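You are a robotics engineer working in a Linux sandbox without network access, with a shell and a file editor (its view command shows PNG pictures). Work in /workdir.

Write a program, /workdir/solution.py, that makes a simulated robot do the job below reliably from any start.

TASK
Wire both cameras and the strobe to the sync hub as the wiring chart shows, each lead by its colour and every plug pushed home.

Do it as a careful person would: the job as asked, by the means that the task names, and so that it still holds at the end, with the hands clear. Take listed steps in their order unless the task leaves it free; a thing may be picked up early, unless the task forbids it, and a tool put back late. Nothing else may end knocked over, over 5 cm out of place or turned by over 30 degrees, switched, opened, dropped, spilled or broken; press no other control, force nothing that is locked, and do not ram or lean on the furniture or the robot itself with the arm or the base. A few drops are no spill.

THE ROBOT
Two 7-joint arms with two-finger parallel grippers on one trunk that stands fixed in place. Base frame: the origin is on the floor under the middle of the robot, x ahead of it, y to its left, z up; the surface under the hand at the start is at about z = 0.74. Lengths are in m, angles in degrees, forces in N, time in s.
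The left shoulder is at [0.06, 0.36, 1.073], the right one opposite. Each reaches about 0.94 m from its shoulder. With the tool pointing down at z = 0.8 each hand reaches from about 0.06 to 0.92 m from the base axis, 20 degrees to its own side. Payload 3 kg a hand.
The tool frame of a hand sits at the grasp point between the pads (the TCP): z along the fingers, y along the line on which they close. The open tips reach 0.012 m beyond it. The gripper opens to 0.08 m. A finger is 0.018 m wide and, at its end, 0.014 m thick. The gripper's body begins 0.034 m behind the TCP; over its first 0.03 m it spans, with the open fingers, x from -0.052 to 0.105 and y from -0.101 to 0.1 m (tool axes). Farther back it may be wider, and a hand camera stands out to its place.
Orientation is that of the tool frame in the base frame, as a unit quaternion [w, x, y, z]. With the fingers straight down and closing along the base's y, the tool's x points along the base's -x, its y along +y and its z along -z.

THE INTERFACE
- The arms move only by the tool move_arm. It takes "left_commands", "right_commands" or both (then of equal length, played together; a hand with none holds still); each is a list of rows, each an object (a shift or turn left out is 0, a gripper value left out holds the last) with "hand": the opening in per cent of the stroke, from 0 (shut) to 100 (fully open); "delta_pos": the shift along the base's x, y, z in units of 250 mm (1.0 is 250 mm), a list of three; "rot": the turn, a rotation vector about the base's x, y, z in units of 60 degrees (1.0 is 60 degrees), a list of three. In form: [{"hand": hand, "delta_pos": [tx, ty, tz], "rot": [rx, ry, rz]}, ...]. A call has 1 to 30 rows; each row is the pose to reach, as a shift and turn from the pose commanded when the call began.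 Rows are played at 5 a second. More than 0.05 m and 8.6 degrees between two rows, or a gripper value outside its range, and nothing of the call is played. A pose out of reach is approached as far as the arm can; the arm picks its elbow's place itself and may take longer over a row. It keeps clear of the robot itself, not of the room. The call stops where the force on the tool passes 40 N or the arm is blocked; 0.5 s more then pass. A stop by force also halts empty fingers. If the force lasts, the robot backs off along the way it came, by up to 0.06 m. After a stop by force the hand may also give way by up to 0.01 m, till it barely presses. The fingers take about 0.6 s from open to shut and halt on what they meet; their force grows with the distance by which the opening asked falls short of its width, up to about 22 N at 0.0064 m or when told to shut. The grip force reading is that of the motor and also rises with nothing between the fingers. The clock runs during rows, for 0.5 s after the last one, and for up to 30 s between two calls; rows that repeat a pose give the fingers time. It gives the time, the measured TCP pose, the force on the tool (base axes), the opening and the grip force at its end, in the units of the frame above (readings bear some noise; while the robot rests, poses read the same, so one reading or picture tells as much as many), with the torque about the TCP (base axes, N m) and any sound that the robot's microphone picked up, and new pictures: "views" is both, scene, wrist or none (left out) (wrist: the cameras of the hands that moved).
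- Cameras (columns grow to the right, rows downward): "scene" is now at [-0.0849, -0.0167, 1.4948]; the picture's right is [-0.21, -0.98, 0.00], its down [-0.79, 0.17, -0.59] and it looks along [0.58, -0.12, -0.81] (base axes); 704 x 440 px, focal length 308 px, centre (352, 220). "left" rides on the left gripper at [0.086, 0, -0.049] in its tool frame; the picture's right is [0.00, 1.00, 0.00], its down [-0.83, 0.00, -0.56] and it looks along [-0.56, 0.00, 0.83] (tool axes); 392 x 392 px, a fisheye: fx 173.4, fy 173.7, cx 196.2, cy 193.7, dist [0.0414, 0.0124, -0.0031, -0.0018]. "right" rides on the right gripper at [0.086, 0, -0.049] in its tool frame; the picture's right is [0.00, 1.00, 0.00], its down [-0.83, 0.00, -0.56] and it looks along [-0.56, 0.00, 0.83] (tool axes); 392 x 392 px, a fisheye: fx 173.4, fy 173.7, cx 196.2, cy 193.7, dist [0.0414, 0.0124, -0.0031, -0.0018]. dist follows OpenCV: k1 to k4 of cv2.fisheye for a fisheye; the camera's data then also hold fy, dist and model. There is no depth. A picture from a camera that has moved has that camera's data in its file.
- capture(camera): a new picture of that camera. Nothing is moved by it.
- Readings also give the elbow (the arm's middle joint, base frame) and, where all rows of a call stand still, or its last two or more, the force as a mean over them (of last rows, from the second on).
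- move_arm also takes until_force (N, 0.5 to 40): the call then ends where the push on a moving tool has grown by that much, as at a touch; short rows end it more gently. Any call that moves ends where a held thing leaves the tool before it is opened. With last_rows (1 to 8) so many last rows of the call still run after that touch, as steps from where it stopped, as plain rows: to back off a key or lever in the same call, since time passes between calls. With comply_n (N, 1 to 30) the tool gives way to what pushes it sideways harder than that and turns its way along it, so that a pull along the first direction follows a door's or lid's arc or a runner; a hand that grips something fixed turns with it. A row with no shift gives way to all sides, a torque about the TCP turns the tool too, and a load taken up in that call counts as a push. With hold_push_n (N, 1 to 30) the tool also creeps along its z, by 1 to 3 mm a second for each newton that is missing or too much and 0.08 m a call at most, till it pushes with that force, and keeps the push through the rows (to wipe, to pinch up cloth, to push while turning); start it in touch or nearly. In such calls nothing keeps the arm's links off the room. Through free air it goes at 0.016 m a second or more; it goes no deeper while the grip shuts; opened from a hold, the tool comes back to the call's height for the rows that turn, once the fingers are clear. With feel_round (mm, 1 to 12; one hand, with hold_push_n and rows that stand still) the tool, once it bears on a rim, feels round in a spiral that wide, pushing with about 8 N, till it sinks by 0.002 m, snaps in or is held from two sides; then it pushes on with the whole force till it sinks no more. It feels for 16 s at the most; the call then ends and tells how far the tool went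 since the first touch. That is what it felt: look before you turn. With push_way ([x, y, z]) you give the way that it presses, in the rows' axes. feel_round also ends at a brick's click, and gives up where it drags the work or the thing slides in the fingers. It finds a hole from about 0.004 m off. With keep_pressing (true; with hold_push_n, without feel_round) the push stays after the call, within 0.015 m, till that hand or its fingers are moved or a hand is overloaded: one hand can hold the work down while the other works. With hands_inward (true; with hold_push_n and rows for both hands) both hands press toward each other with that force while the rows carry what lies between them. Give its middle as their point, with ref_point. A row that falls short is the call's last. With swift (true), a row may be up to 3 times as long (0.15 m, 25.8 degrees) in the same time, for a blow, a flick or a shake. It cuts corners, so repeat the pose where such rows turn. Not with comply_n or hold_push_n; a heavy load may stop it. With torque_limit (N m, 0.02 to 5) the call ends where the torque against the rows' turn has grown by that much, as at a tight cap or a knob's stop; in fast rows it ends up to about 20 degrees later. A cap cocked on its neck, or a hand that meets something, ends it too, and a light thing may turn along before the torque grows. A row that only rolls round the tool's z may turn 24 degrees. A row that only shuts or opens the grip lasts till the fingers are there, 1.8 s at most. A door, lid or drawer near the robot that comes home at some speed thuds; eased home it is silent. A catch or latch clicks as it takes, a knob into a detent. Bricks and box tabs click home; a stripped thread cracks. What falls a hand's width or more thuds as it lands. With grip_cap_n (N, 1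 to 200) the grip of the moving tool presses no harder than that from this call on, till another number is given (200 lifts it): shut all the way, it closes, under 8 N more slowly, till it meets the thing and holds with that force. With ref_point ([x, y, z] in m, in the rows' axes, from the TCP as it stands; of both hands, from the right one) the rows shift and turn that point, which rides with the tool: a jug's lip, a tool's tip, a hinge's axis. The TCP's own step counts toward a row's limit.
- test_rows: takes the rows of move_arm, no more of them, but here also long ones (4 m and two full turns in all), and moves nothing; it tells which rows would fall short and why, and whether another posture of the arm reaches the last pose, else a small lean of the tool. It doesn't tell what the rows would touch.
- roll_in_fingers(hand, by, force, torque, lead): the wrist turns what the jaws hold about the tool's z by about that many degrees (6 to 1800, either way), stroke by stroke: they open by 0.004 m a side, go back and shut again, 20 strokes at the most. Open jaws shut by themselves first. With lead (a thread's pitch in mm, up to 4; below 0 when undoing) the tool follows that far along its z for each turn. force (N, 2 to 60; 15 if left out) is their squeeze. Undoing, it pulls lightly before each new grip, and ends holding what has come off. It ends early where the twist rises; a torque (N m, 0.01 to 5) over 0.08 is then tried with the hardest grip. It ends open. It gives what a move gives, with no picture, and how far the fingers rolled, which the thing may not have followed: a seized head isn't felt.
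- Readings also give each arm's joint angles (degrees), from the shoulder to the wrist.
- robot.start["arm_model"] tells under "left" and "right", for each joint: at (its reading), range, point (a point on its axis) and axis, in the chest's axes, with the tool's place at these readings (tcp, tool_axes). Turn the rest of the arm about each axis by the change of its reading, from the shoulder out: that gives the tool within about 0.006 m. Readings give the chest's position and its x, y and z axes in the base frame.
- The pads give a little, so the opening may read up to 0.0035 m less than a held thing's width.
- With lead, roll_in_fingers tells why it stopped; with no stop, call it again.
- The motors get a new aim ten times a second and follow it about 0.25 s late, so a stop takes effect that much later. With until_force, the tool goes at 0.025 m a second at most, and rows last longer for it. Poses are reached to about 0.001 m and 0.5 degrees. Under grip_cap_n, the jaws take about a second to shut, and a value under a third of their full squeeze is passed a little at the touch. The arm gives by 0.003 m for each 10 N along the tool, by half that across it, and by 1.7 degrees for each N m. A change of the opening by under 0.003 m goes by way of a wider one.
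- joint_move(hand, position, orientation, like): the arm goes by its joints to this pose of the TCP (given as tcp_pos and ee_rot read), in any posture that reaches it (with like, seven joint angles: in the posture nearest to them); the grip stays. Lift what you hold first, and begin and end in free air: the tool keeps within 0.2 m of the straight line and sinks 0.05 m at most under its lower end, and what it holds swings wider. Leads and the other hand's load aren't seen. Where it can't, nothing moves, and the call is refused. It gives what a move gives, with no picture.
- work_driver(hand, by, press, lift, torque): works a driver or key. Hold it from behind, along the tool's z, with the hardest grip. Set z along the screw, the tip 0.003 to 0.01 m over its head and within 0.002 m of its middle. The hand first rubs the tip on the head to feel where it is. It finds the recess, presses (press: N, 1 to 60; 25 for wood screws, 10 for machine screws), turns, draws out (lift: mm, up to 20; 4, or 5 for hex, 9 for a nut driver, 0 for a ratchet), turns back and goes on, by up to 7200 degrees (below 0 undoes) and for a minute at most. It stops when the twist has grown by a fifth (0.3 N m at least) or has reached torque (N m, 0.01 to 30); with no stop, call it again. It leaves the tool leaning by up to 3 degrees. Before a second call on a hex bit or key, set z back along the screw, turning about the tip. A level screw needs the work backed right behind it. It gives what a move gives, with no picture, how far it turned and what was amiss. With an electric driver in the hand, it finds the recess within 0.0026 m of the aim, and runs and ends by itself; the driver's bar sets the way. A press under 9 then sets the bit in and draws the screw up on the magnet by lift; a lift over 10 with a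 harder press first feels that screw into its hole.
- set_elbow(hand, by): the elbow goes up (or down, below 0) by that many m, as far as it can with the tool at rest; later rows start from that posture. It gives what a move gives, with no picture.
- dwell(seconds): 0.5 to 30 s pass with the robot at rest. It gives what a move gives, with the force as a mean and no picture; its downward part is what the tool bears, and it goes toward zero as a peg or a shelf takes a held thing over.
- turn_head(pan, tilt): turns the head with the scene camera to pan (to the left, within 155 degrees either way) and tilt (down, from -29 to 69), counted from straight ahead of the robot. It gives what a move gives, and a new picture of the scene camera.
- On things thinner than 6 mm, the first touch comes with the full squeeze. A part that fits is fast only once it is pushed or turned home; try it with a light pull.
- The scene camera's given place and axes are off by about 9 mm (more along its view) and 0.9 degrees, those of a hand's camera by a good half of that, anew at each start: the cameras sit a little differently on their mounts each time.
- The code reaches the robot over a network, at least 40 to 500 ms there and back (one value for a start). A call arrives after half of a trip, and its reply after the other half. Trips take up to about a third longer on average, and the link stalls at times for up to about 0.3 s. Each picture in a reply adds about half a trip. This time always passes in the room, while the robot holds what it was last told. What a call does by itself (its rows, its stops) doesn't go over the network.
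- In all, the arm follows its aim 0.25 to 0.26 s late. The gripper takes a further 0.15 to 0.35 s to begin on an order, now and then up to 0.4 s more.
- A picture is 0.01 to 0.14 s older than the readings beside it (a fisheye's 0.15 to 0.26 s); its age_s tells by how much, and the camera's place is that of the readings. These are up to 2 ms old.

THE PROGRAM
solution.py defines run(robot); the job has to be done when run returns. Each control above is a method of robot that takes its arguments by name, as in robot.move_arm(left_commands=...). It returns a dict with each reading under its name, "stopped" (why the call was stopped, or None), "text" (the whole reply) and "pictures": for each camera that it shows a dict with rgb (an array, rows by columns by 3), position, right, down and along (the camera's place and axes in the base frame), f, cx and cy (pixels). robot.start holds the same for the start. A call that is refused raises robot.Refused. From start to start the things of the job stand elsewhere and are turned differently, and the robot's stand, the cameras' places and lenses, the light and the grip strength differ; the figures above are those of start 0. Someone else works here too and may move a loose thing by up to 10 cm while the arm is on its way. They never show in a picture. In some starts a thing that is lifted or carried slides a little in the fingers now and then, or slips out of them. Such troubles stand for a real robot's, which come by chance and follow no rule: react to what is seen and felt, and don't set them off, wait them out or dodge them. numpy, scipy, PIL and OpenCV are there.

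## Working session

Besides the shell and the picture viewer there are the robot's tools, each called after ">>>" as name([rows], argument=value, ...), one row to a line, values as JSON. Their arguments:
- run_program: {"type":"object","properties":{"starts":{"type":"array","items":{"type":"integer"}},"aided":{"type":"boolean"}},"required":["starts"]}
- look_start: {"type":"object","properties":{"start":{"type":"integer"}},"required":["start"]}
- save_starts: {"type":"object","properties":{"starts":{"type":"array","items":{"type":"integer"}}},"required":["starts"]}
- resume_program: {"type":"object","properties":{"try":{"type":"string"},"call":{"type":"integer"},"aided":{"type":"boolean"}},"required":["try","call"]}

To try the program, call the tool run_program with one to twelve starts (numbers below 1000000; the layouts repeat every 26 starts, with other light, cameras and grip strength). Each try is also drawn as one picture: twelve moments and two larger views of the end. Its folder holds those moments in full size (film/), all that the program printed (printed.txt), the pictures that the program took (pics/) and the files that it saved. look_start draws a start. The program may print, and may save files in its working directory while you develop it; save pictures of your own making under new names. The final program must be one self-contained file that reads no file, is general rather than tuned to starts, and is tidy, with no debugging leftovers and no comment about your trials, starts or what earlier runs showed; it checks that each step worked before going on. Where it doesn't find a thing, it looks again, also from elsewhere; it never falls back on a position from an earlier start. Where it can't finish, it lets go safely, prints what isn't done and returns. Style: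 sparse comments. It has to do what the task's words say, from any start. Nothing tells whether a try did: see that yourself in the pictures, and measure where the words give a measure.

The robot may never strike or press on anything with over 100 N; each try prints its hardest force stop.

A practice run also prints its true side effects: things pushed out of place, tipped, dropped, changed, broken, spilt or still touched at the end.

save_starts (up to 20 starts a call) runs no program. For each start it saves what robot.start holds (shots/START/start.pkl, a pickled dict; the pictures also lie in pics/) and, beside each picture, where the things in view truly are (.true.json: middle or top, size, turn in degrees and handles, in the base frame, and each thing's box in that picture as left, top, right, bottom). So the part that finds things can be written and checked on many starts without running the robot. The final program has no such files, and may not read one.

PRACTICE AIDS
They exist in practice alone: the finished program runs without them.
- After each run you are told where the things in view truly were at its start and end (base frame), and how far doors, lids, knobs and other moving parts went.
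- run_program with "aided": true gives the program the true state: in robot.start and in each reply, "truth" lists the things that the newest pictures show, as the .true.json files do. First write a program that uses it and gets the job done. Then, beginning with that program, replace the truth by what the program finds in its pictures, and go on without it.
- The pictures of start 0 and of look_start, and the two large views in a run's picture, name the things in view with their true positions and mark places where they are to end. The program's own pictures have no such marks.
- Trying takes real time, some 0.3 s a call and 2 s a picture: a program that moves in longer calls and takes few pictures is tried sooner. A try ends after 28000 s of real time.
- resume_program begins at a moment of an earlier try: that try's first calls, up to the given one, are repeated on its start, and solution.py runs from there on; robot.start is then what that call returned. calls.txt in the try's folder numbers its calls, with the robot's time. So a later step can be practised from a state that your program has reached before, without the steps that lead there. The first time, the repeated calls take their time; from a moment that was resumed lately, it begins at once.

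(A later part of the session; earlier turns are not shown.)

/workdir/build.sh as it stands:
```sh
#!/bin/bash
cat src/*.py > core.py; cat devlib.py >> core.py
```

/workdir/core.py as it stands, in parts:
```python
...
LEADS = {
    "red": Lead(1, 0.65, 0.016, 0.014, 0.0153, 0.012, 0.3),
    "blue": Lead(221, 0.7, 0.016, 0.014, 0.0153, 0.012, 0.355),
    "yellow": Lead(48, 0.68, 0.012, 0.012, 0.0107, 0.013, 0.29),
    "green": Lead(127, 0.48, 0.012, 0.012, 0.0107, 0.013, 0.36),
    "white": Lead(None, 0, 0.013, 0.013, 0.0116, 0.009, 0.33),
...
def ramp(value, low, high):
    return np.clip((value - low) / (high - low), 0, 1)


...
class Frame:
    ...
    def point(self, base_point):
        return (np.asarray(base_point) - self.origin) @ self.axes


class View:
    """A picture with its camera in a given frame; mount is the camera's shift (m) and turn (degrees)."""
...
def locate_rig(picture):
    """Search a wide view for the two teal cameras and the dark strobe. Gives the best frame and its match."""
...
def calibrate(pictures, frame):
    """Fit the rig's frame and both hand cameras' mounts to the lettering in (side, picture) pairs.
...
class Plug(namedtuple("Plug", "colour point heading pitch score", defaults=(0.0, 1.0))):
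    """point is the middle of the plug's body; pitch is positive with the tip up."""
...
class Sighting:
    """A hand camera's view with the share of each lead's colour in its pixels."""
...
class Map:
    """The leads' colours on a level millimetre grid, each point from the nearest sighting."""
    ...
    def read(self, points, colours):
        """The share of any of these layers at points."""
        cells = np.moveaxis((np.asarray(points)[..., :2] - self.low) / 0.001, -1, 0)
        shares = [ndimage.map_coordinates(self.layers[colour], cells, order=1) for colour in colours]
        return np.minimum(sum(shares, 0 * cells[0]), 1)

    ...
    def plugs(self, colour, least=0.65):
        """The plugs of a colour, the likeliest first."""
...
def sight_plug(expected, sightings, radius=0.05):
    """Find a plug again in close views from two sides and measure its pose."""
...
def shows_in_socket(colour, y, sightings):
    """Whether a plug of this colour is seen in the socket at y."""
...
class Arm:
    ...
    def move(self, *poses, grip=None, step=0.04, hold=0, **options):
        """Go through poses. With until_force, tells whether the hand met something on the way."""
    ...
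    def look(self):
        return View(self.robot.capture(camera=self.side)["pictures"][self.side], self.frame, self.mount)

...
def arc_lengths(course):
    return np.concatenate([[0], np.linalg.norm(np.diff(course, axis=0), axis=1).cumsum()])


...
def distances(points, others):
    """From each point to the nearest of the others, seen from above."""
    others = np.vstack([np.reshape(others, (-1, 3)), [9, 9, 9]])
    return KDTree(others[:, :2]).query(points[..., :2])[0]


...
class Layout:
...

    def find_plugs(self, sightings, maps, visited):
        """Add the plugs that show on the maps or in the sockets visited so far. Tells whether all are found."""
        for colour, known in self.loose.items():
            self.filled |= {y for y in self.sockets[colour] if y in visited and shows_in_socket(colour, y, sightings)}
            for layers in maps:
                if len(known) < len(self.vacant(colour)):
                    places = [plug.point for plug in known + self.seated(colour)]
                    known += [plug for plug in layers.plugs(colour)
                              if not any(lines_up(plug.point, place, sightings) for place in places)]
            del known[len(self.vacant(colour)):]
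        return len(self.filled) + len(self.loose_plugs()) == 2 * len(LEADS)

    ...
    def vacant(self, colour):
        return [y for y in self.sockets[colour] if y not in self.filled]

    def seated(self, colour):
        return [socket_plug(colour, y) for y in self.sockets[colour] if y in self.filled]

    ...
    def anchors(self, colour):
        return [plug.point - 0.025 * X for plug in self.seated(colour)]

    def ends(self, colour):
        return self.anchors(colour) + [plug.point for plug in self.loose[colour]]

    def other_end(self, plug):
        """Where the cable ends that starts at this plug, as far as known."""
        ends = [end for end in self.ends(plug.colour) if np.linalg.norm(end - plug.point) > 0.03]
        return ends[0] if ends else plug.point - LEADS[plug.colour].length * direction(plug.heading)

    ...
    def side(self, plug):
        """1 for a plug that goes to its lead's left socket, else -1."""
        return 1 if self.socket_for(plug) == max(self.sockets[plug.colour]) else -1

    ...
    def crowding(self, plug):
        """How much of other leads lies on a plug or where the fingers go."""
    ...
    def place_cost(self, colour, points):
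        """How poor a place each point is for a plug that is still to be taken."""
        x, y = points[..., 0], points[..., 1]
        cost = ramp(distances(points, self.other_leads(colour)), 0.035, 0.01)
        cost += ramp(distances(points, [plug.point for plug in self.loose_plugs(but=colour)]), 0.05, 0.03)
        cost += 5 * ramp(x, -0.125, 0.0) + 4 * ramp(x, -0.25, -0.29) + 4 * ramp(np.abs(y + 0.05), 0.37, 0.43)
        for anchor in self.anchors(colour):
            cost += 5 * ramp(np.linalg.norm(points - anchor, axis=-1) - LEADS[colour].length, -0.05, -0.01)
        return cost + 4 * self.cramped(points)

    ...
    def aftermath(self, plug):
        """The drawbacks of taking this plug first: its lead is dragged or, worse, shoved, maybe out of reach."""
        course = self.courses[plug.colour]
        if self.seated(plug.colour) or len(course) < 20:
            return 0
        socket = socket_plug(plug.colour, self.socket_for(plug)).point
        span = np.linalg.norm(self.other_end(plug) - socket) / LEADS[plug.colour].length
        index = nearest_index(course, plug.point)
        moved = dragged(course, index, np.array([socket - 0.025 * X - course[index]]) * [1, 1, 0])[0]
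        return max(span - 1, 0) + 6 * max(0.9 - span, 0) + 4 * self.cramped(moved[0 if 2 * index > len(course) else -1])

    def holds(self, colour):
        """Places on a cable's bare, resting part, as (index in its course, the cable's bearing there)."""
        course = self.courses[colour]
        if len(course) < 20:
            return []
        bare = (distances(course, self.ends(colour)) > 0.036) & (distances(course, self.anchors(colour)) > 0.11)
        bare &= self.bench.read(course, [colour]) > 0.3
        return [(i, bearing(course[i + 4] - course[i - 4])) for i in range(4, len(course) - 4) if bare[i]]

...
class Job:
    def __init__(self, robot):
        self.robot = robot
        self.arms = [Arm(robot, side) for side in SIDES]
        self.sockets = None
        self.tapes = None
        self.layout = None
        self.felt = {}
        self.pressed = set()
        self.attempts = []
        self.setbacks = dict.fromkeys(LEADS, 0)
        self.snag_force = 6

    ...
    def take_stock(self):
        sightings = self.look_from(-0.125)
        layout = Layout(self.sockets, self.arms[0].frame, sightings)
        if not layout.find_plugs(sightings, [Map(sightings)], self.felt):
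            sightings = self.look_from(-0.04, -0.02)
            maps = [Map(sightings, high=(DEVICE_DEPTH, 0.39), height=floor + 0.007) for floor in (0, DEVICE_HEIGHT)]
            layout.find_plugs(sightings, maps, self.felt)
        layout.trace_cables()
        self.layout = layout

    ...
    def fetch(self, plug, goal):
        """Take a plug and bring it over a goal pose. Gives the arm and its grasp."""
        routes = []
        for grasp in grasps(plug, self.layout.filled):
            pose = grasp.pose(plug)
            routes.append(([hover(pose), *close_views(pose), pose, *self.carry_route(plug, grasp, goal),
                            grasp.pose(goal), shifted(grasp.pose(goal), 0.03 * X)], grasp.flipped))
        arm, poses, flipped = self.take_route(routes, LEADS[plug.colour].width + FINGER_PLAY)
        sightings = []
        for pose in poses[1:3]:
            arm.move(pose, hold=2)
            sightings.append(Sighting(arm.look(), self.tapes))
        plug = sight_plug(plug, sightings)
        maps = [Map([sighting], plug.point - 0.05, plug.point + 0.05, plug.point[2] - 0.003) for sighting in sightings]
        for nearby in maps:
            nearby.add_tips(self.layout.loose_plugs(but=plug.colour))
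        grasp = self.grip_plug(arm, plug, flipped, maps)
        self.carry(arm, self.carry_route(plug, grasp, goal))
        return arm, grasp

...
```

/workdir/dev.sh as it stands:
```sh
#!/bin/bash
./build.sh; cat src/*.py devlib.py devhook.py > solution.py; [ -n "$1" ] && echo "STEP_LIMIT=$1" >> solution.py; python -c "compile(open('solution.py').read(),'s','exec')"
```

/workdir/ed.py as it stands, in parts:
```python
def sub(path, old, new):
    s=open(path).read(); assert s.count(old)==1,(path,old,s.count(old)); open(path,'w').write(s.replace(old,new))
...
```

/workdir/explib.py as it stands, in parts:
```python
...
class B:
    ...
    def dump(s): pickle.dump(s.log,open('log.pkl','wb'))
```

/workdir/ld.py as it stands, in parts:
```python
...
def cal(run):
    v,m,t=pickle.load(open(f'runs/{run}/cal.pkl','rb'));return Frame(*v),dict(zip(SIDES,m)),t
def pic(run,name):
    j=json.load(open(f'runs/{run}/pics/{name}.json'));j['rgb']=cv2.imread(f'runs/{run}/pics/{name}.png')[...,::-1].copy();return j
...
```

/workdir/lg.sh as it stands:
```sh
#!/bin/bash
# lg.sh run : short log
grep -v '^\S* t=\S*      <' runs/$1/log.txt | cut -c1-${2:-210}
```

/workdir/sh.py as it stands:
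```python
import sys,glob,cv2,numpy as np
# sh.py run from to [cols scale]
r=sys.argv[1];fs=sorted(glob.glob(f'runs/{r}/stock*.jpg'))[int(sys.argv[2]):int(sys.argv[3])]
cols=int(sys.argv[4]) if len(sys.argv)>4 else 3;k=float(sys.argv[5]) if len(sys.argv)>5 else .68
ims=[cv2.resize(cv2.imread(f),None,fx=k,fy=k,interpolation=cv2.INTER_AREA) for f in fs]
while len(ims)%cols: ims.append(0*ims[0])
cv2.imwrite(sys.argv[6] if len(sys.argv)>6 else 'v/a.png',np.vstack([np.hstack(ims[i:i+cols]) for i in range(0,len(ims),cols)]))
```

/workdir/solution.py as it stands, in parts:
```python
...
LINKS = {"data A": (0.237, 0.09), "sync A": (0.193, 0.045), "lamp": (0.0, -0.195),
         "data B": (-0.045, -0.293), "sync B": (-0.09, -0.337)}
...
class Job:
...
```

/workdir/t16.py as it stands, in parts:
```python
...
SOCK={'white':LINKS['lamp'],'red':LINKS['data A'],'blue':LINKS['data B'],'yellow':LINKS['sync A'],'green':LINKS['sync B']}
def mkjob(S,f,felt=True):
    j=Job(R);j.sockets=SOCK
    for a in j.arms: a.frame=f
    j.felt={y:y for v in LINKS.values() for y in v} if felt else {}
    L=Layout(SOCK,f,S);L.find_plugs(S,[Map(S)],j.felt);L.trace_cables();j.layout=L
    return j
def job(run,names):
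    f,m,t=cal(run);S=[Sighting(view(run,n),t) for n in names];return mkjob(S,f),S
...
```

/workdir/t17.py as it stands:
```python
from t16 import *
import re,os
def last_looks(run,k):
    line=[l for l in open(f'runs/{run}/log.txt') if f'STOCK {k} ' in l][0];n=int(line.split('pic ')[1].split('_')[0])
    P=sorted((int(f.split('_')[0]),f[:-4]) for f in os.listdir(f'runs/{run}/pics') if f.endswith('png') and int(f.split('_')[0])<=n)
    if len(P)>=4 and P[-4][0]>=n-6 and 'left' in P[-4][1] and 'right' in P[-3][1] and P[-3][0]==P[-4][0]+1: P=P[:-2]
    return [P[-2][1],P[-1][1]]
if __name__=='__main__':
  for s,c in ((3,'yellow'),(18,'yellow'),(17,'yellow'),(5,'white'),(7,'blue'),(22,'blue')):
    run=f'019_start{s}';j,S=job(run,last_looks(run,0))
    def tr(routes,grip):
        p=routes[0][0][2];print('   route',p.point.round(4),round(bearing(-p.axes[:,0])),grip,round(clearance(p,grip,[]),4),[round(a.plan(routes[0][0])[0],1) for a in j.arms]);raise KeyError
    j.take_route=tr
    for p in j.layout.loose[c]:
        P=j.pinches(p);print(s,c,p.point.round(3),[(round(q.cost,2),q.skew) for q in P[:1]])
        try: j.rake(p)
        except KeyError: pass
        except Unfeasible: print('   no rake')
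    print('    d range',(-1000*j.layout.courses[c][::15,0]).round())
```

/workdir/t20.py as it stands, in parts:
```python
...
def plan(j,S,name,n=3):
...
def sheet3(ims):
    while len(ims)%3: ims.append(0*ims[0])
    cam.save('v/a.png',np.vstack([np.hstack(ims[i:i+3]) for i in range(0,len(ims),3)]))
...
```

View /workdir/v/a.png

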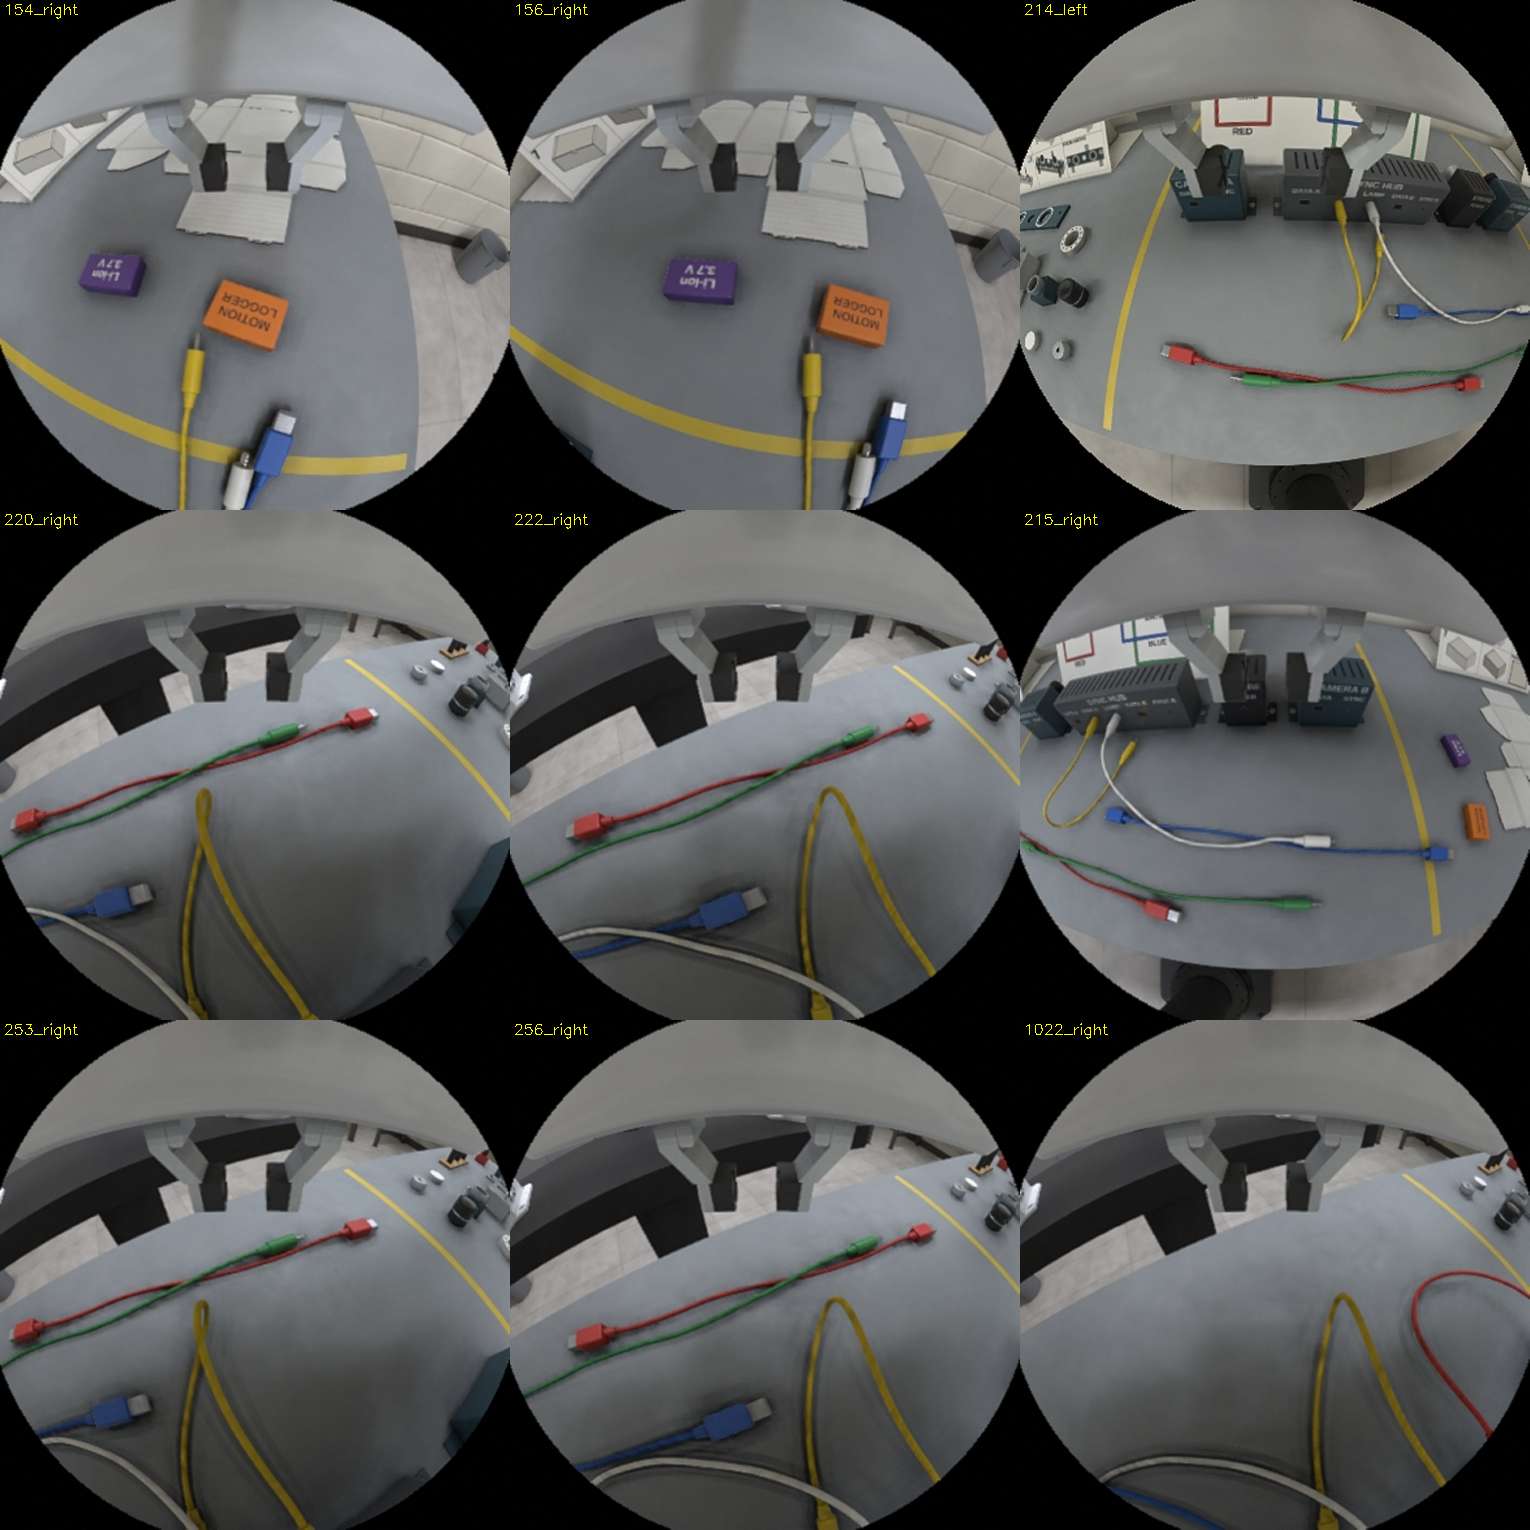

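```bash
cd /workdir && cat ld.py; cat > t31.py <<'EOF'
from t20 import *
import json,glob,os
def recal(run):
    """calibrate offline from an unaided run's pictures"""
    f=f'runs/{run}/cal.pkl'
    if os.path.exists(f): return
    names=sorted((int(os.path.basename(p).split('_')[0]),os.path.basename(p)[:-4]) for p in glob.glob(f'runs/{run}/pics/*.png'))
    names=[n for i,n in names if i>0]
    scene=[n for n in names if 'scene' in n][0];hands=[n for n in names if 'scene' not in n]
    rough,m=locate_rig(pic(run,scene))
    frame,mounts,w=calibrate([(n.split('_')[1],pic(run,n)) for n in hands[:10]],rough)
    V=[View(pic(run,n),frame,mounts[n.split('_')[1]]) for n in hands[10:12]]
    tapes=Map([Sighting(v) for v in V],height=0).tapes()
    pickle.dump((frame.values,[mounts['left'],mounts['right']],tapes),open(f,'wb'));print(frame.values,w,tapes)
def stocks(run):
    names=sorted((int(os.path.basename(p).split('_')[0]),os.path.basename(p)[:-4]) for p in glob.glob(f'runs/{run}/pics/*.png'))
    return [(a[1],b[1]) for a,b in zip(names,names[1:]) if b[0]==a[0]+1 and 'left' in a[1] and 'right' in b[1]]
if __name__=='__main__':
    run=sys.argv[1];recal(run);St=stocks(run);print(len(St),St[:16])
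    ims=[]
    for k in map(int,sys.argv[2].split(',')):
        j,S=job(run,St[k]);ims.append(plan(j,S,f'{k}'))
        print([ (p.point.round(3),p.heading,round(float(p.score),2)) for p in Map(S).plugs('yellow',.4)])
    sheet3(ims)
EOF
./build.sh; python t31.py 033_start108 0,1,2,3,4,5,6,7,8,9,10,11
```

```text
from core import *
import json,glob
def cal(run):
    v,m,t=pickle.load(open(f'runs/{run}/cal.pkl','rb'));return Frame(*v),dict(zip(SIDES,m)),t
def pic(run,name):
    j=json.load(open(f'runs/{run}/pics/{name}.json'));j['rgb']=cv2.imread(f'runs/{run}/pics/{name}.png')[...,::-1].copy();return j
def view(run,name):
    f,m,t=cal(run);return View(pic(run,name),f,m[name.split('_')[1]])
[ 0.64459059 -0.00220809  0.73981936  0.03717506] 21 [np.float64(-0.42349999999999993), np.float64(0.32200000000000073)]
70 [('039_left', '040_right'), ('059_left', '060_right'), ('077_left', '078_right'), ('111_left', '112_right'), ('132_left', '133_right'), ('148_left', '149_right'), ('172_left', '173_right'), ('176_left', '177_right'), ('193_left', '194_right'), ('214_left', '215_right'), ('227_left', '228_right'), ('248_left', '249_right'), ('261_left', '262_right'), ('274_left', '275_right'), ('287_left', '288_right'), ('300_left', '301_right')]
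0 ybgwr draw:b pinch x0 4.1
[(array([-0.042, -0.196,  0.006]), np.float64(-90.0), 1.17), (array([-0.02 ,  0.148,  0.006]), np.float64(90.0), 1.15), (array([-0.028,  0.082,  0.006]), np.float64(-100.0), 0.53), (array([-0.036, -0.146,  0.006]), np.float64(80.0), 0.52), (array([-0.026,  0.008,  0.006]), np.float64(-90.0), 0.46), (array([-0.046, -0.112,  0.006]), np.float64(100.0), 0.44), (array([-0.022,  0.046,  0.006]), np.float64(80.0), 0.44), (array([-0.042, -0.04 ,  0.006]), np.float64(-110.0), 0.43)]
1 ywbgr draw:w pinch x0 3.5
[(array([-0.042, -0.196,  0.006]), np.float64(-90.0), 1.18), (array([-0.02 ,  0.148,  0.006]), np.float64(90.0), 1.17), (array([-0.02 ,  0.056,  0.006]), np.float64(-80.0), 0.55), (array([-0.036, -0.148,  0.006]), np.float64(80.0), 0.53), (array([-0.028,  0.092,  0.006]), np.float64(100.0), 0.52), (array([-0.046, -0.098,  0.006]), np.float64(100.0), 0.49), (array([-0.026,  0.002,  0.006]), np.float64(-90.0), 0.48), (array([-0.04 , -0.032,  0.006]), np.float64(-110.0), 0.44)]
2 ywbgr draw:y rake x0 4.1
[(array([-0.042, -0.196,  0.006]), np.float64(-90.0), 1.15), (array([-0.02 ,  0.148,  0.006]), np.float64(90.0), 1.13), (array([-0.03 ,  0.064,  0.006]), np.float64(-100.0), 0.55), (array([-0.036, -0.144,  0.006]), np.float64(80.0), 0.54), (array([-0.028,  0.1  ,  0.006]), np.float64(100.0), 0.47), (array([-0.028, -0.002,  0.006]), np.float64(-90.0), 0.45), (array([-0.046, -0.11 ,  0.006]), np.float64(100.0), 0.45), (array([-0.042, -0.036,  0.006]), np.float64(-110.0), 0.43)]
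3 ywbgr draw:y move_plug x0 3.0
[(array([-0.142, -0.312,  0.006]), np.float64(-100.0), 1.2), (array([-0.084,  0.03 ,  0.006]), np.float64(80.0), 1.18), (array([-0.098, -0.018,  0.006]), np.float64(-110.0), 0.57), (array([-0.132, -0.278,  0.006]), np.float64(70.0), 0.57), (array([-0.128, -0.18 ,  0.006]), np.float64(90.0), 0.51), (array([-0.136, -0.242,  0.006]), np.float64(90.0), 0.48), (array([-0.112, -0.146,  0.006]), np.float64(70.0), 0.44), (array([-0.1  , -0.1  ,  0.006]), np.float64(70.0), 0.43), (array([-0.102, -0.054,  0.006]), np.float64(-100.0), 0.43)]
4 ywbgr draw:y pinch x0 2.7
[(array([-0.102, -0.088,  0.006]), np.float64(80.0), 1.17), (array([-0.132, -0.436,  0.006]), np.float64(-90.0), 1.14), (array([-0.112, -0.122,  0.006]), np.float64(-110.0), 0.56), (array([-0.128, -0.384,  0.006]), np.float64(80.0), 0.53), (array([-0.136, -0.284,  0.006]), np.float64(-110.0), 0.5), (array([-0.114, -0.222,  0.006]), np.float64(70.0), 0.5), (array([-0.14 , -0.324,  0.006]), np.float64(100.0), 0.48), (array([-0.108, -0.158,  0.006]), np.float64(80.0), 0.45)]
5 ywbgr plug:y x0 0.7
[(array([-0.112, -0.132,  0.006]), np.float64(80.0), 1.16), (array([-0.132, -0.478,  0.006]), np.float64(-80.0), 1.1), (array([-0.136, -0.416,  0.006]), np.float64(90.0), 0.56), (array([-0.124, -0.174,  0.006]), np.float64(-110.0), 0.53), (array([-0.128, -0.26 ,  0.006]), np.float64(70.0), 0.52), (array([-0.148, -0.316,  0.006]), np.float64(-110.0), 0.52), (array([-0.15 , -0.356,  0.006]), np.float64(-100.0), 0.51), (array([-0.13 , -0.216,  0.006]), np.float64(90.0), 0.48)]
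6 ywbgr draw:yx plug:w x0 0.7
[(array([-0.02 , -0.014,  0.006]), np.float64(40.0), 1.1), (array([-0.12 , -0.02 ,  0.006]), np.float64(-140.0), 0.73), (array([-0.018,  0.028,  0.006]), np.float64(0.0), 0.7), (array([-0.07 ,  0.02 ,  0.006]), np.float64(40.0), 0.66), (array([-0.06 , -0.046,  0.006]), np.float64(-140.0), 0.56), (array([-0.148, -0.042,  0.006]), np.float64(-140.0), 0.44)]
7 ywbgr draw:y pinch x0 0.6
[(array([-0.024, -0.016,  0.006]), np.float64(40.0), 1.21), (array([-0.016,  0.034,  0.006]), np.float64(0.0), 0.99), (array([-0.152, -0.024,  0.006]), np.float64(-140.0), 0.75), (array([-0.122,  0.004,  0.006]), np.float64(40.0), 0.7), (array([-0.066,  0.032,  0.006]), np.float64(30.0), 0.67), (array([-0.06 , -0.046,  0.006]), np.float64(-140.0), 0.61)]
8 ywgbr draw:yx plug:w x0 0.8
[(array([-0.036, -0.02 ,  0.006]), np.float64(-20.0), 1.2), (array([-0.15 ,  0.044,  0.006]), np.float64(160.0), 0.89), (array([-0.016,  0.03 ,  0.006]), np.float64(0.0), 0.71), (array([-0.098,  0.026,  0.006]), np.float64(-20.0), 0.66), (array([-0.062,  0.024,  0.006]), np.float64(-10.0), 0.58), (array([-0.082, -0.008,  0.006]), np.float64(170.0), 0.56)]
9 ywbgr plug:yx move:yx draw:y move_plug x4 6.8
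[(array([-0.126,  0.026,  0.006]), np.float64(-30.0), 0.89), (array([-0.046, -0.014,  0.006]), np.float64(-10.0), 0.87), (array([-0.016,  0.032,  0.006]), np.float64(0.0), 0.72), (array([-0.156,  0.048,  0.006]), np.float64(140.0), 0.7), (array([-0.086,  0.022,  0.006]), np.float64(-10.0), 0.6), (array([-0.052,  0.036,  0.006]), np.float64(20.0), 0.56)]
10 ywbgr plug:yx move:yx draw:y move_plug x4 6.8
[(array([-0.126,  0.024,  0.006]), np.float64(-30.0), 0.92), (array([-0.044, -0.018,  0.006]), np.float64(-20.0), 0.86), (array([-0.016,  0.03 ,  0.006]), np.float64(0.0), 0.78), (array([-0.154,  0.046,  0.006]), np.float64(140.0), 0.71), (array([-0.088,  0.022,  0.006]), np.float64(-10.0), 0.61), (array([-0.054,  0.032,  0.006]), np.float64(-180.0), 0.56)]
11 ybgr plug:yx move:yx draw:y move_plug x4 6.4
[(array([-0.128,  0.026,  0.006]), np.float64(-30.0), 0.9), (array([-0.046, -0.014,  0.006]), np.float64(-10.0), 0.83), (array([-0.018,  0.03 ,  0.006]), np.float64(0.0), 0.7), (array([-0.156,  0.048,  0.006]), np.float64(140.0), 0.69), (array([-0.086,  0.022,  0.006]), np.float64(-10.0), 0.61)]
```

View /workdir/v/a.png

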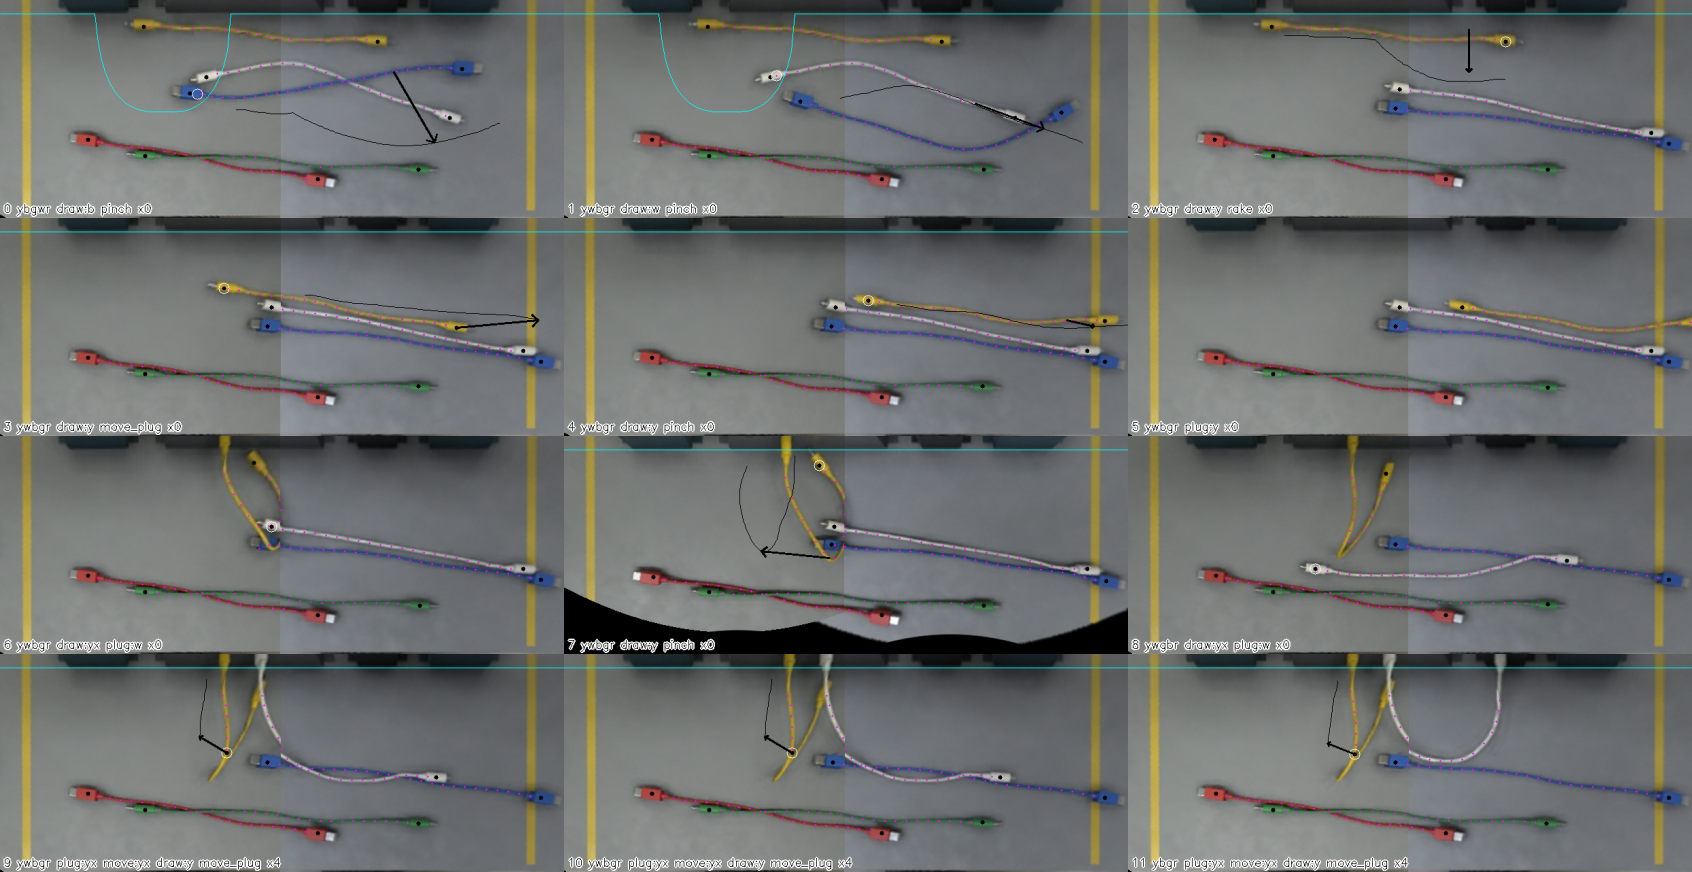

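```bash
cd /workdir && cat ed.py && cat > e1.py <<'EOF'
from ed import *
sub(F,'''    def find_plugs(self, sightings, maps, visited):
        """Add the plugs that show on the maps or in the sockets visited so far. Tells whether all are found."""
        for colour, known in self.loose.items():
            self.filled |= {y for y in self.sockets[colour] if y in visited and shows_in_socket(colour, y, sightings)}
            for layers in maps:
                if len(known) < len(self.vacant(colour)):
                    places = [plug.point for plug in known + self.seated(colour)]
''','''    def find_plugs(self, sightings, maps, visited, phantoms):
        """Add the plugs that show on the maps or in the sockets visited so far. Tells whether all are found.

        Phantoms are things that looked like plugs from afar but not from close by.
        """
        for colour, known in self.loose.items():
            self.filled |= {y for y in self.sockets[colour] if y in visited and shows_in_socket(colour, y, sightings)}
            for layers in maps:
                if len(known) < len(self.vacant(colour)):
                    places = [plug.point for plug in known + self.seated(colour) + phantoms if plug.colour == colour]
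''')
sub(F,'''        bare = (distances(course, self.ends(colour)) > 0.036) & (distances(course, self.anchors(colour)) > 0.11)
        bare &= self.bench.read(course, [colour]) > 0.3
''','''        bare = (distances(course, self.ends(colour)) > 0.036) & (self.bench.read(course, [colour]) > 0.3)
        bare &= arc_lengths(course) >= 0.11 * len(self.anchors(colour))
''')
sub(F,'''        span = np.linalg.norm(self.other_end(plug) - socket) / LEADS[plug.colour].length
''','''        ahead, inward = (socket - self.other_end(plug))[:2] * [1, self.side(plug)]
        # A plug that is carried past the other end folds the cable.
        span = (np.hypot(ahead, max(inward, 0)) + min(inward, 0)) / LEADS[plug.colour].length
''')
sub(F,'''        cost += 5 * ramp(x, -0.125, 0.0) + 4 * ramp(x, -0.25, -0.29) + 4 * ramp(np.abs(y + 0.05), 0.37, 0.43)
''','''        cost += 5 * ramp(x, -0.125, 0.0) + 4 * ramp(x, -0.25, -0.29)
        cost += 2 * ramp(np.abs(y + 0.05), 0.37, 0.4) + 200 * np.maximum(np.abs(y + 0.05) - 0.4, 0)
''')
sub(G,'''        self.pressed = set()
''','''        self.pressed = set()
        self.phantoms = []
''')
sub(G,'''[Map(sightings)], self.felt):''','''[Map(sightings)], self.felt, self.phantoms):''')
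sub(G,'''layout.find_plugs(sightings, maps, self.felt)''','''layout.find_plugs(sightings, maps, self.felt, self.phantoms)''')
sub(G,'''        sightings = []
        for pose in poses[1:3]:
            arm.move(pose, hold=2)
            sightings.append(Sighting(arm.look(), self.tapes))
        plug = sight_plug(plug, sightings)
''','''        self.attempts.append(("hold", plug.point))
        sightings = []
        for pose in poses[1:3]:
            arm.move(pose, hold=2)
            sightings.append(Sighting(arm.look(), self.tapes))
        try:
            plug = sight_plug(plug, sightings)
        except Trouble:
            self.phantoms.append(plug)
            raise
''')
EOF
python e1.py && sed -i 's/def mkjob(S,f,felt=True):/PH=[]\ndef mkjob(S,f,felt=True):/; s/L.find_plugs(S,\[Map(S)\],j.felt)/L.find_plugs(S,[Map(S)],j.felt,PH)/' t16.py && ./build.sh && cat > t32.py <<'EOF'
from t31 import *
import t16
run='033_start108';St=stocks(run);ims=[]
for k in (3,4,5,6,8,9,11,30,60):
    if k>=9: t16.PH[:]=[Plug('yellow',np.array([-0.126,0.026,0.006]),0),Plug('yellow',np.array([-0.156,0.048,0.006]),0)][:1]
    j,S=job(run,St[k]);L=j.layout
    print([(p.point.round(3),round(25*L.crowding(p),1),round(L.aftermath(p),1)) for p in L.loose['yellow']])
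    ims.append(plan(j,S,f'{k}'))
sheet3(ims)
EOF
python t32.py
```

```text
def sub(path, old, new):
    s=open(path).read(); assert s.count(old)==1,(path,old,s.count(old)); open(path,'w').write(s.replace(old,new))
def between(path, a, b, new):
    s=open(path).read(); i=s.index(a); j=s.index(b,i) if b else len(s); open(path,'w').write(s[:i]+new+s[j:])
A,B,C,D,E,F,G=[f'src/{n}.py' for n in 'a_base b_rig c_leads d_arms e_hand f_layout g_job'.split()];H='devhook.py'
[(array([-0.142, -0.312,  0.006]), np.float64(1.2), np.float64(4.3)), (array([-0.084,  0.03 ,  0.006]), np.float64(0.0), np.float64(0.8))]
3 ywbgr draw:y move_plug x0 3.1
[(array([-0.102, -0.088,  0.006]), np.float64(1.3), np.float64(1.2)), (array([-0.132, -0.436,  0.006]), np.float64(0.0), np.float64(6.3))]
4 ywbgr draw:y pinch x0 2.7
[(array([-0.112, -0.132,  0.006]), np.float64(1.6), np.float64(1.3)), (array([-0.132, -0.478,  0.006]), np.float64(0.0), np.float64(7.0))]
5 ywbgr plug:y x0 0.7
[(array([-0.02 , -0.014,  0.006]), np.float64(0.0), 0)]
6 ywbgr draw:y pinch x0 0.8
[(array([-0.036, -0.02 ,  0.006]), np.float64(0.0), 0)]
8 ywgbr draw:y pinch x0 0.6
[(array([-0.046, -0.014,  0.006]), np.float64(2.6), 0)]
9 ywbgr draw:y pinch x0 0.3
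[(array([-0.046, -0.014,  0.006]), np.float64(2.5), 0)]
11 ybgr draw:y pinch x0 0.4
[(array([-0.156,  0.044,  0.006]), np.float64(0.0), 0)]
30 y plug:y x0 1.1
[(array([-0.156,  0.044,  0.006]), np.float64(0.0), 0)]
60 y plug:y x0 1.3
```

View /workdir/v/a.png

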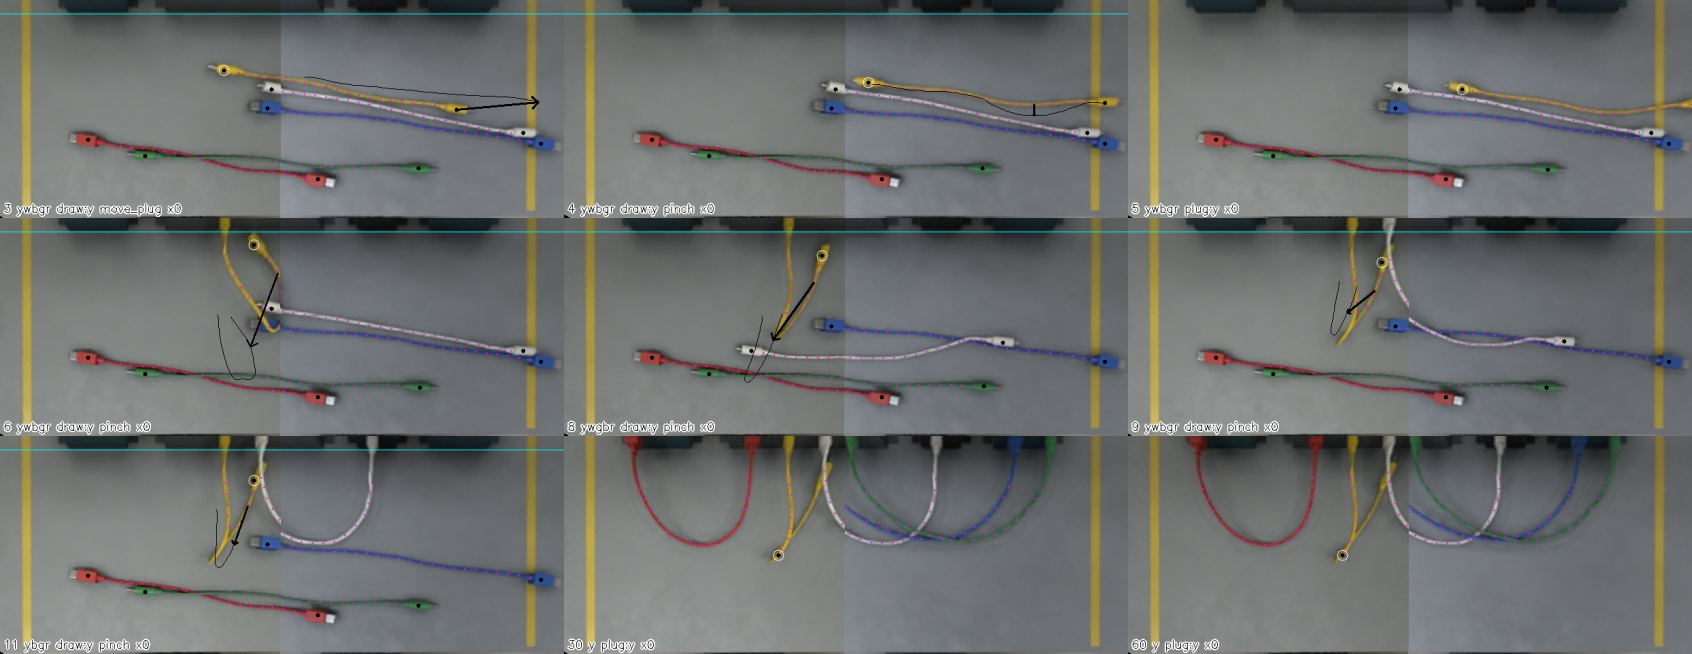

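```bash
cd /workdir && ./dev.sh 25 && cat >> solution.py <<'EOF'
_i2=Job.__init__
def _i3(self,robot):
    _i2(self,robot);self.felt={y:y for v in LINKS.values() for y in v}
Job.__init__=_i3
EOF
awk '$1>=395 && $1<=430' runs/033_start108/calls.txt | tr '\n' ';'
```

```text
395 1081.7 s move_arm;396 1081.9 s capture;397 1083.6 s move_arm;398 1083.8 s capture;399 1086.5 s move_arm;400 1090.4 s move_arm;401 1092.1 s move_arm;402 1102.7 s move_arm;403 1104.5 s move_arm;404 1106.4 s move_arm;405 1111.9 s move_arm;406 1113.6 s move_arm;407 1115.8 s move_arm;408 1120.0 s joint_move;409 1122.6 s joint_move;410 1122.8 s capture;411 1123.1 s capture;412 1134.9 s joint_move;413 1138.7 s joint_move;414 1140.4 s move_arm;415 1140.6 s capture;416 1142.3 s move_arm;417 1142.5 s capture;418 1144.9 s move_arm;419 1146.4 s move_arm;420 1150.1 s joint_move;421 1152.6 s joint_move;422 1152.8 s capture;423 1153.1 s capture;424 1164.7 s joint_move;425 1168.5 s joint_move;426 1170.3 s move_arm;427 1170.5 s capture;428 1172.1 s move_arm;429 1172.3 s capture;430 1174.9 s move_arm;
```

>>> resume_program(try="033_start108", call=141, aided=true)

```text
start 108: the program ran to its end; ended at 1487 s after 420 calls; force stops 0; side effects: none; picture: runs/034_start108/film.png
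truly, at the start (base frame, m): red lead middle [0.429, 0.057, 0.743]; red plug middle [0.458, 0.228, 0.747], turned -9.0 degrees; red plug middle [0.4, -0.114, 0.747], turned 170.0 degrees; green lead middle [0.426, -0.057, 0.744]; green plug middle [0.437, 0.147, 0.746], turned -4.0 degrees; green plug middle [0.416, -0.261, 0.746], turned 177.0 degrees; white lead middle [0.546, -0.125, 0.743]; white plug middle [0.549, 0.056, 0.746], turned 13.0 degrees; white plug middle [0.493, -0.303, 0.746], turned 162.0 degrees; blue lead middle [0.541, -0.121, 0.744]; blue plug middle [0.526, 0.081, 0.747], turned -5.0 degrees; blue plug middle [0.562, -0.322, 0.747], turned 176.0 degrees; yellow lead middle [0.613, -0.026, 0.743]; yellow plug middle [0.625, 0.148, 0.746], turned -2.0 degrees; yellow plug middle [0.602, -0.199, 0.746], turned 176.0 degrees; lens middle [0.515, 0.405, 0.759], turned 90.0 degrees
truly, at the end (base frame, m): red lead middle [0.544, 0.159, 0.766]; red plug middle [0.632, 0.235, 0.78], turned -90.0 degrees; red plug middle [0.632, 0.088, 0.78], turned -90.0 degrees; green lead middle [0.544, -0.216, 0.763]; green plug middle [0.633, -0.092, 0.78], turned -90.0 degrees; green plug middle [0.633, -0.339, 0.78], turned -91.0 degrees; white lead middle [0.543, -0.097, 0.761]; white plug middle [0.631, -0.002, 0.78], turned 92.0 degrees; white plug middle [0.631, -0.196, 0.779], turned -75.0 degrees; blue lead middle [0.545, -0.172, 0.761]; blue plug middle [0.633, -0.047, 0.78], turned -90.0 degrees; blue plug middle [0.633, -0.295, 0.78], turned -90.0 degrees; yellow lead middle [0.616, 0.129, 0.767]; yellow plug middle [0.633, 0.191, 0.78], turned 88.0 degrees; yellow plug middle [0.633, 0.043, 0.78], turned -91.0 degrees; diffuser cap middle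 [0.435, 0.49, 0.746], turned 90.0 degrees
Setback: the fingers do not hold just the yellow cable.
Setback: the fingers do not hold just the yellow cable.
A yellow plug is in its socket.
A white plug is in its socket.
A white plug is in its socket.
A blue plug is in its socket.
Setback: something is in the way at the blue plug.
A blue plug is in its socket.
A green plug is in its socket.
A green plug is in its socket.
A red plug is in its socket.
A red plug is in its socket.
All five leads are wired.
```

```bash
cd /workdir && ./lg.sh 034_start108 170 | head -60; python sh.py 034_start108 0 11 3 0.68
```

```text
[37 t=476] STOCK 0 home 1 10.5s pic 212_right
[37 t=476] draw_out <yellow [-0.022 -0.034  0.006] h30 p0 s1.10> .
[37 t=476] pinch yellow P([-0.058  -0.0556  0.012 ] yaw4) 0.017343578383495564 P([-0.16    0.0044  0.047 ] yaw14)
[41 t=486]   centred by [ 0.1 -1.   0. ]
[43 t=492]   down right P([-0.0579 -0.0566  0.012 ] yaw4) open 0.0178 off [0.5 0.8 0.5]
[51 t=511] STOCK 1 home 1 5.4s pic 227_right
[51 t=511] draw_out <yellow [-0.114 -0.01   0.006] h-20 p0 s1.22> .
[51 t=511] pinch yellow P([-0.152   0.0035  0.012 ] yaw-27) 0.013999999999999999 P([-0.17    0.0435  0.047 ] yaw-27)
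[55 t=524]   centred by [0.5 0.9 0. ]
[58 t=531]   down right P([-0.1515  0.0044  0.012 ] yaw-27) open 0.0138 off [-0.1  0.9  0.8]
[66 t=545] STOCK 2 home 1 4.7s pic 243_right
[66 t=545] plug_in <yellow [-0.138  0.004  0.006] h-50 p0 s1.22>
[66 t=545]   unfeasible plug_in  1.1s
[66 t=545] draw_out <yellow [-0.138  0.004  0.006] h-50 p0 s1.22> .
[66 t=545] pinch yellow P([-0.1677  0.036   0.012 ] yaw-54) 0.013999999999999999 P([-0.18   0.076  0.047] yaw-54)
[70 t=558]   centred by [-0.8 -0.6  0. ]
[72 t=564]   down left P([-0.1685  0.0354  0.012 ] yaw-54) open 0.0134 off [0.4 0.9 1.3]
[80 t=579] STOCK 3 home 1 4.6s pic 258_right
[80 t=579] plug_in <yellow [-0.186  0.02   0.006] h-90 p0 s1.14>
[80 t=579]   unfeasible plug_in  0.8s
[80 t=579] move_closer <yellow [-0.186  0.02   0.006] h-90 p0 s1.14>
[80 t=579] move_plug <yellow [-0.186  0.02   0.006] h-90 p0 s1.14> <yellow [-0.15   0.193  0.006] h60 p0 s1.14>
[80 t=579]   unfeasible move_plug  0.7s
[80 t=579] move_plug <yellow [-0.186  0.02   0.006] h-90 p0 s1.14> <yellow [-0.16    0.1238  0.006 ] h60 p0 s1.14>
[80 t=579]   unfeasible move_plug  0.7s
[80 t=579] move_plug <yellow [-0.186  0.02   0.006] h-90 p0 s1.14> <yellow [-0.16    0.0719  0.006 ] h60 p0 s1.14>
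[80 t=579]   unfeasible move_plug  0.9s
[80 t=579]   unfeasible move_closer  2.3s
[80 t=579] draw_out <yellow [-0.186  0.02   0.006] h-90 p0 s1.14> .
[80 t=579] pinch yellow P([-0.168   0.1239  0.012 ] yaw-136) 0.013999999999999999 P([-0.13    0.1639  0.047 ] yaw-136)
[84 t=596]   centred by [ 2.1 -2.2  0. ]
[87 t=602]   down left P([-0.1659  0.1217  0.012 ] yaw-136) open 0.0141 off [-1.3  1.7  4.5]
[88 t=604]   TROUBLE pinch the fingers do not hold just the yellow cable P([-0.168   0.1239  0.012 ] yaw-136) pic 263_left
[94 t=614] STOCK 4 home 1 4.7s pic 273_right
[94 t=614] plug_in <yellow [-0.186  0.024  0.006] h-80 p0 s1.18>
[94 t=614]   unfeasible plug_in  0.9s
[94 t=614] move_closer <yellow [-0.186  0.024  0.006] h-80 p0 s1.18>
[94 t=614] move_plug <yellow [-0.186  0.024  0.006] h-80 p0 s1.18> <yellow [-0.15   0.193  0.006] h60 p0 s1.18>
[94 t=614]   unfeasible move_plug  0.9s
[94 t=614] move_plug <yellow [-0.186  0.024  0.006] h-80 p0 s1.18> <yellow [-0.16    0.1254  0.006 ] h60 p0 s1.18>
[94 t=614]   unfeasible move_plug  0.9s
[94 t=614] move_plug <yellow [-0.186  0.024  0.006] h-80 p0 s1.18> <yellow [-0.16    0.0747  0.006 ] h60 p0 s1.18>
[94 t=614]   unfeasible move_plug  0.9s
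[94 t=614]   unfeasible move_closer  2.8s
[94 t=614] draw_out <yellow [-0.186  0.024  0.006] h-80 p0 s1.18> .
[94 t=614] pinch yellow P([-0.152   0.1376  0.012 ] yaw-4) 0.013999999999999999 P([-0.1     0.1576  0.047 ] yaw-4)
[98 t=630]   centred by [-0.1 -1.   0. ]
[101 t=637]   down right P([-0.1521  0.1366  0.012 ] yaw-4) open 0.0145 off [-0.5  0.4  4.4]
[102 t=639]   TROUBLE pinch the fingers do not hold just the yellow cable P([-0.152   0.1376  0.012 ] yaw-4) pic 278_right
[108 t=647] STOCK 5 home 1 4.7s pic 288_right
[108 t=647] plug_in <yellow [-0.19   0.018  0.006] h-80 p0 s1.17>
[108 t=647]   unfeasible plug_in  0.8s
[108 t=647] move_closer <yellow [-0.19   0.018  0.006] h-80 p0 s1.17>
[108 t=647] move_plug <yellow [-0.19   0.018  0.006] h-80 p0 s1.17> <yellow [-0.155  0.193  0.006] h60 p0 s1.17>
[108 t=647]   unfeasible move_plug  0.9s
[108 t=647] move_plug <yellow [-0.19   0.018  0.006] h-80 p0 s1.17> <yellow [-0.16   0.123  0.006] h60 p0 s1.17>
[108 t=647]   unfeasible move_plug  1.0s
[108 t=647] move_plug <yellow [-0.19   0.018  0.006] h-80 p0 s1.17> <yellow [-0.16    0.0705  0.006 ] h60 p0 s1.17>
[108 t=647]   unfeasible move_plug  1.0s
[108 t=647]   unfeasible move_closer  2.8s
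```

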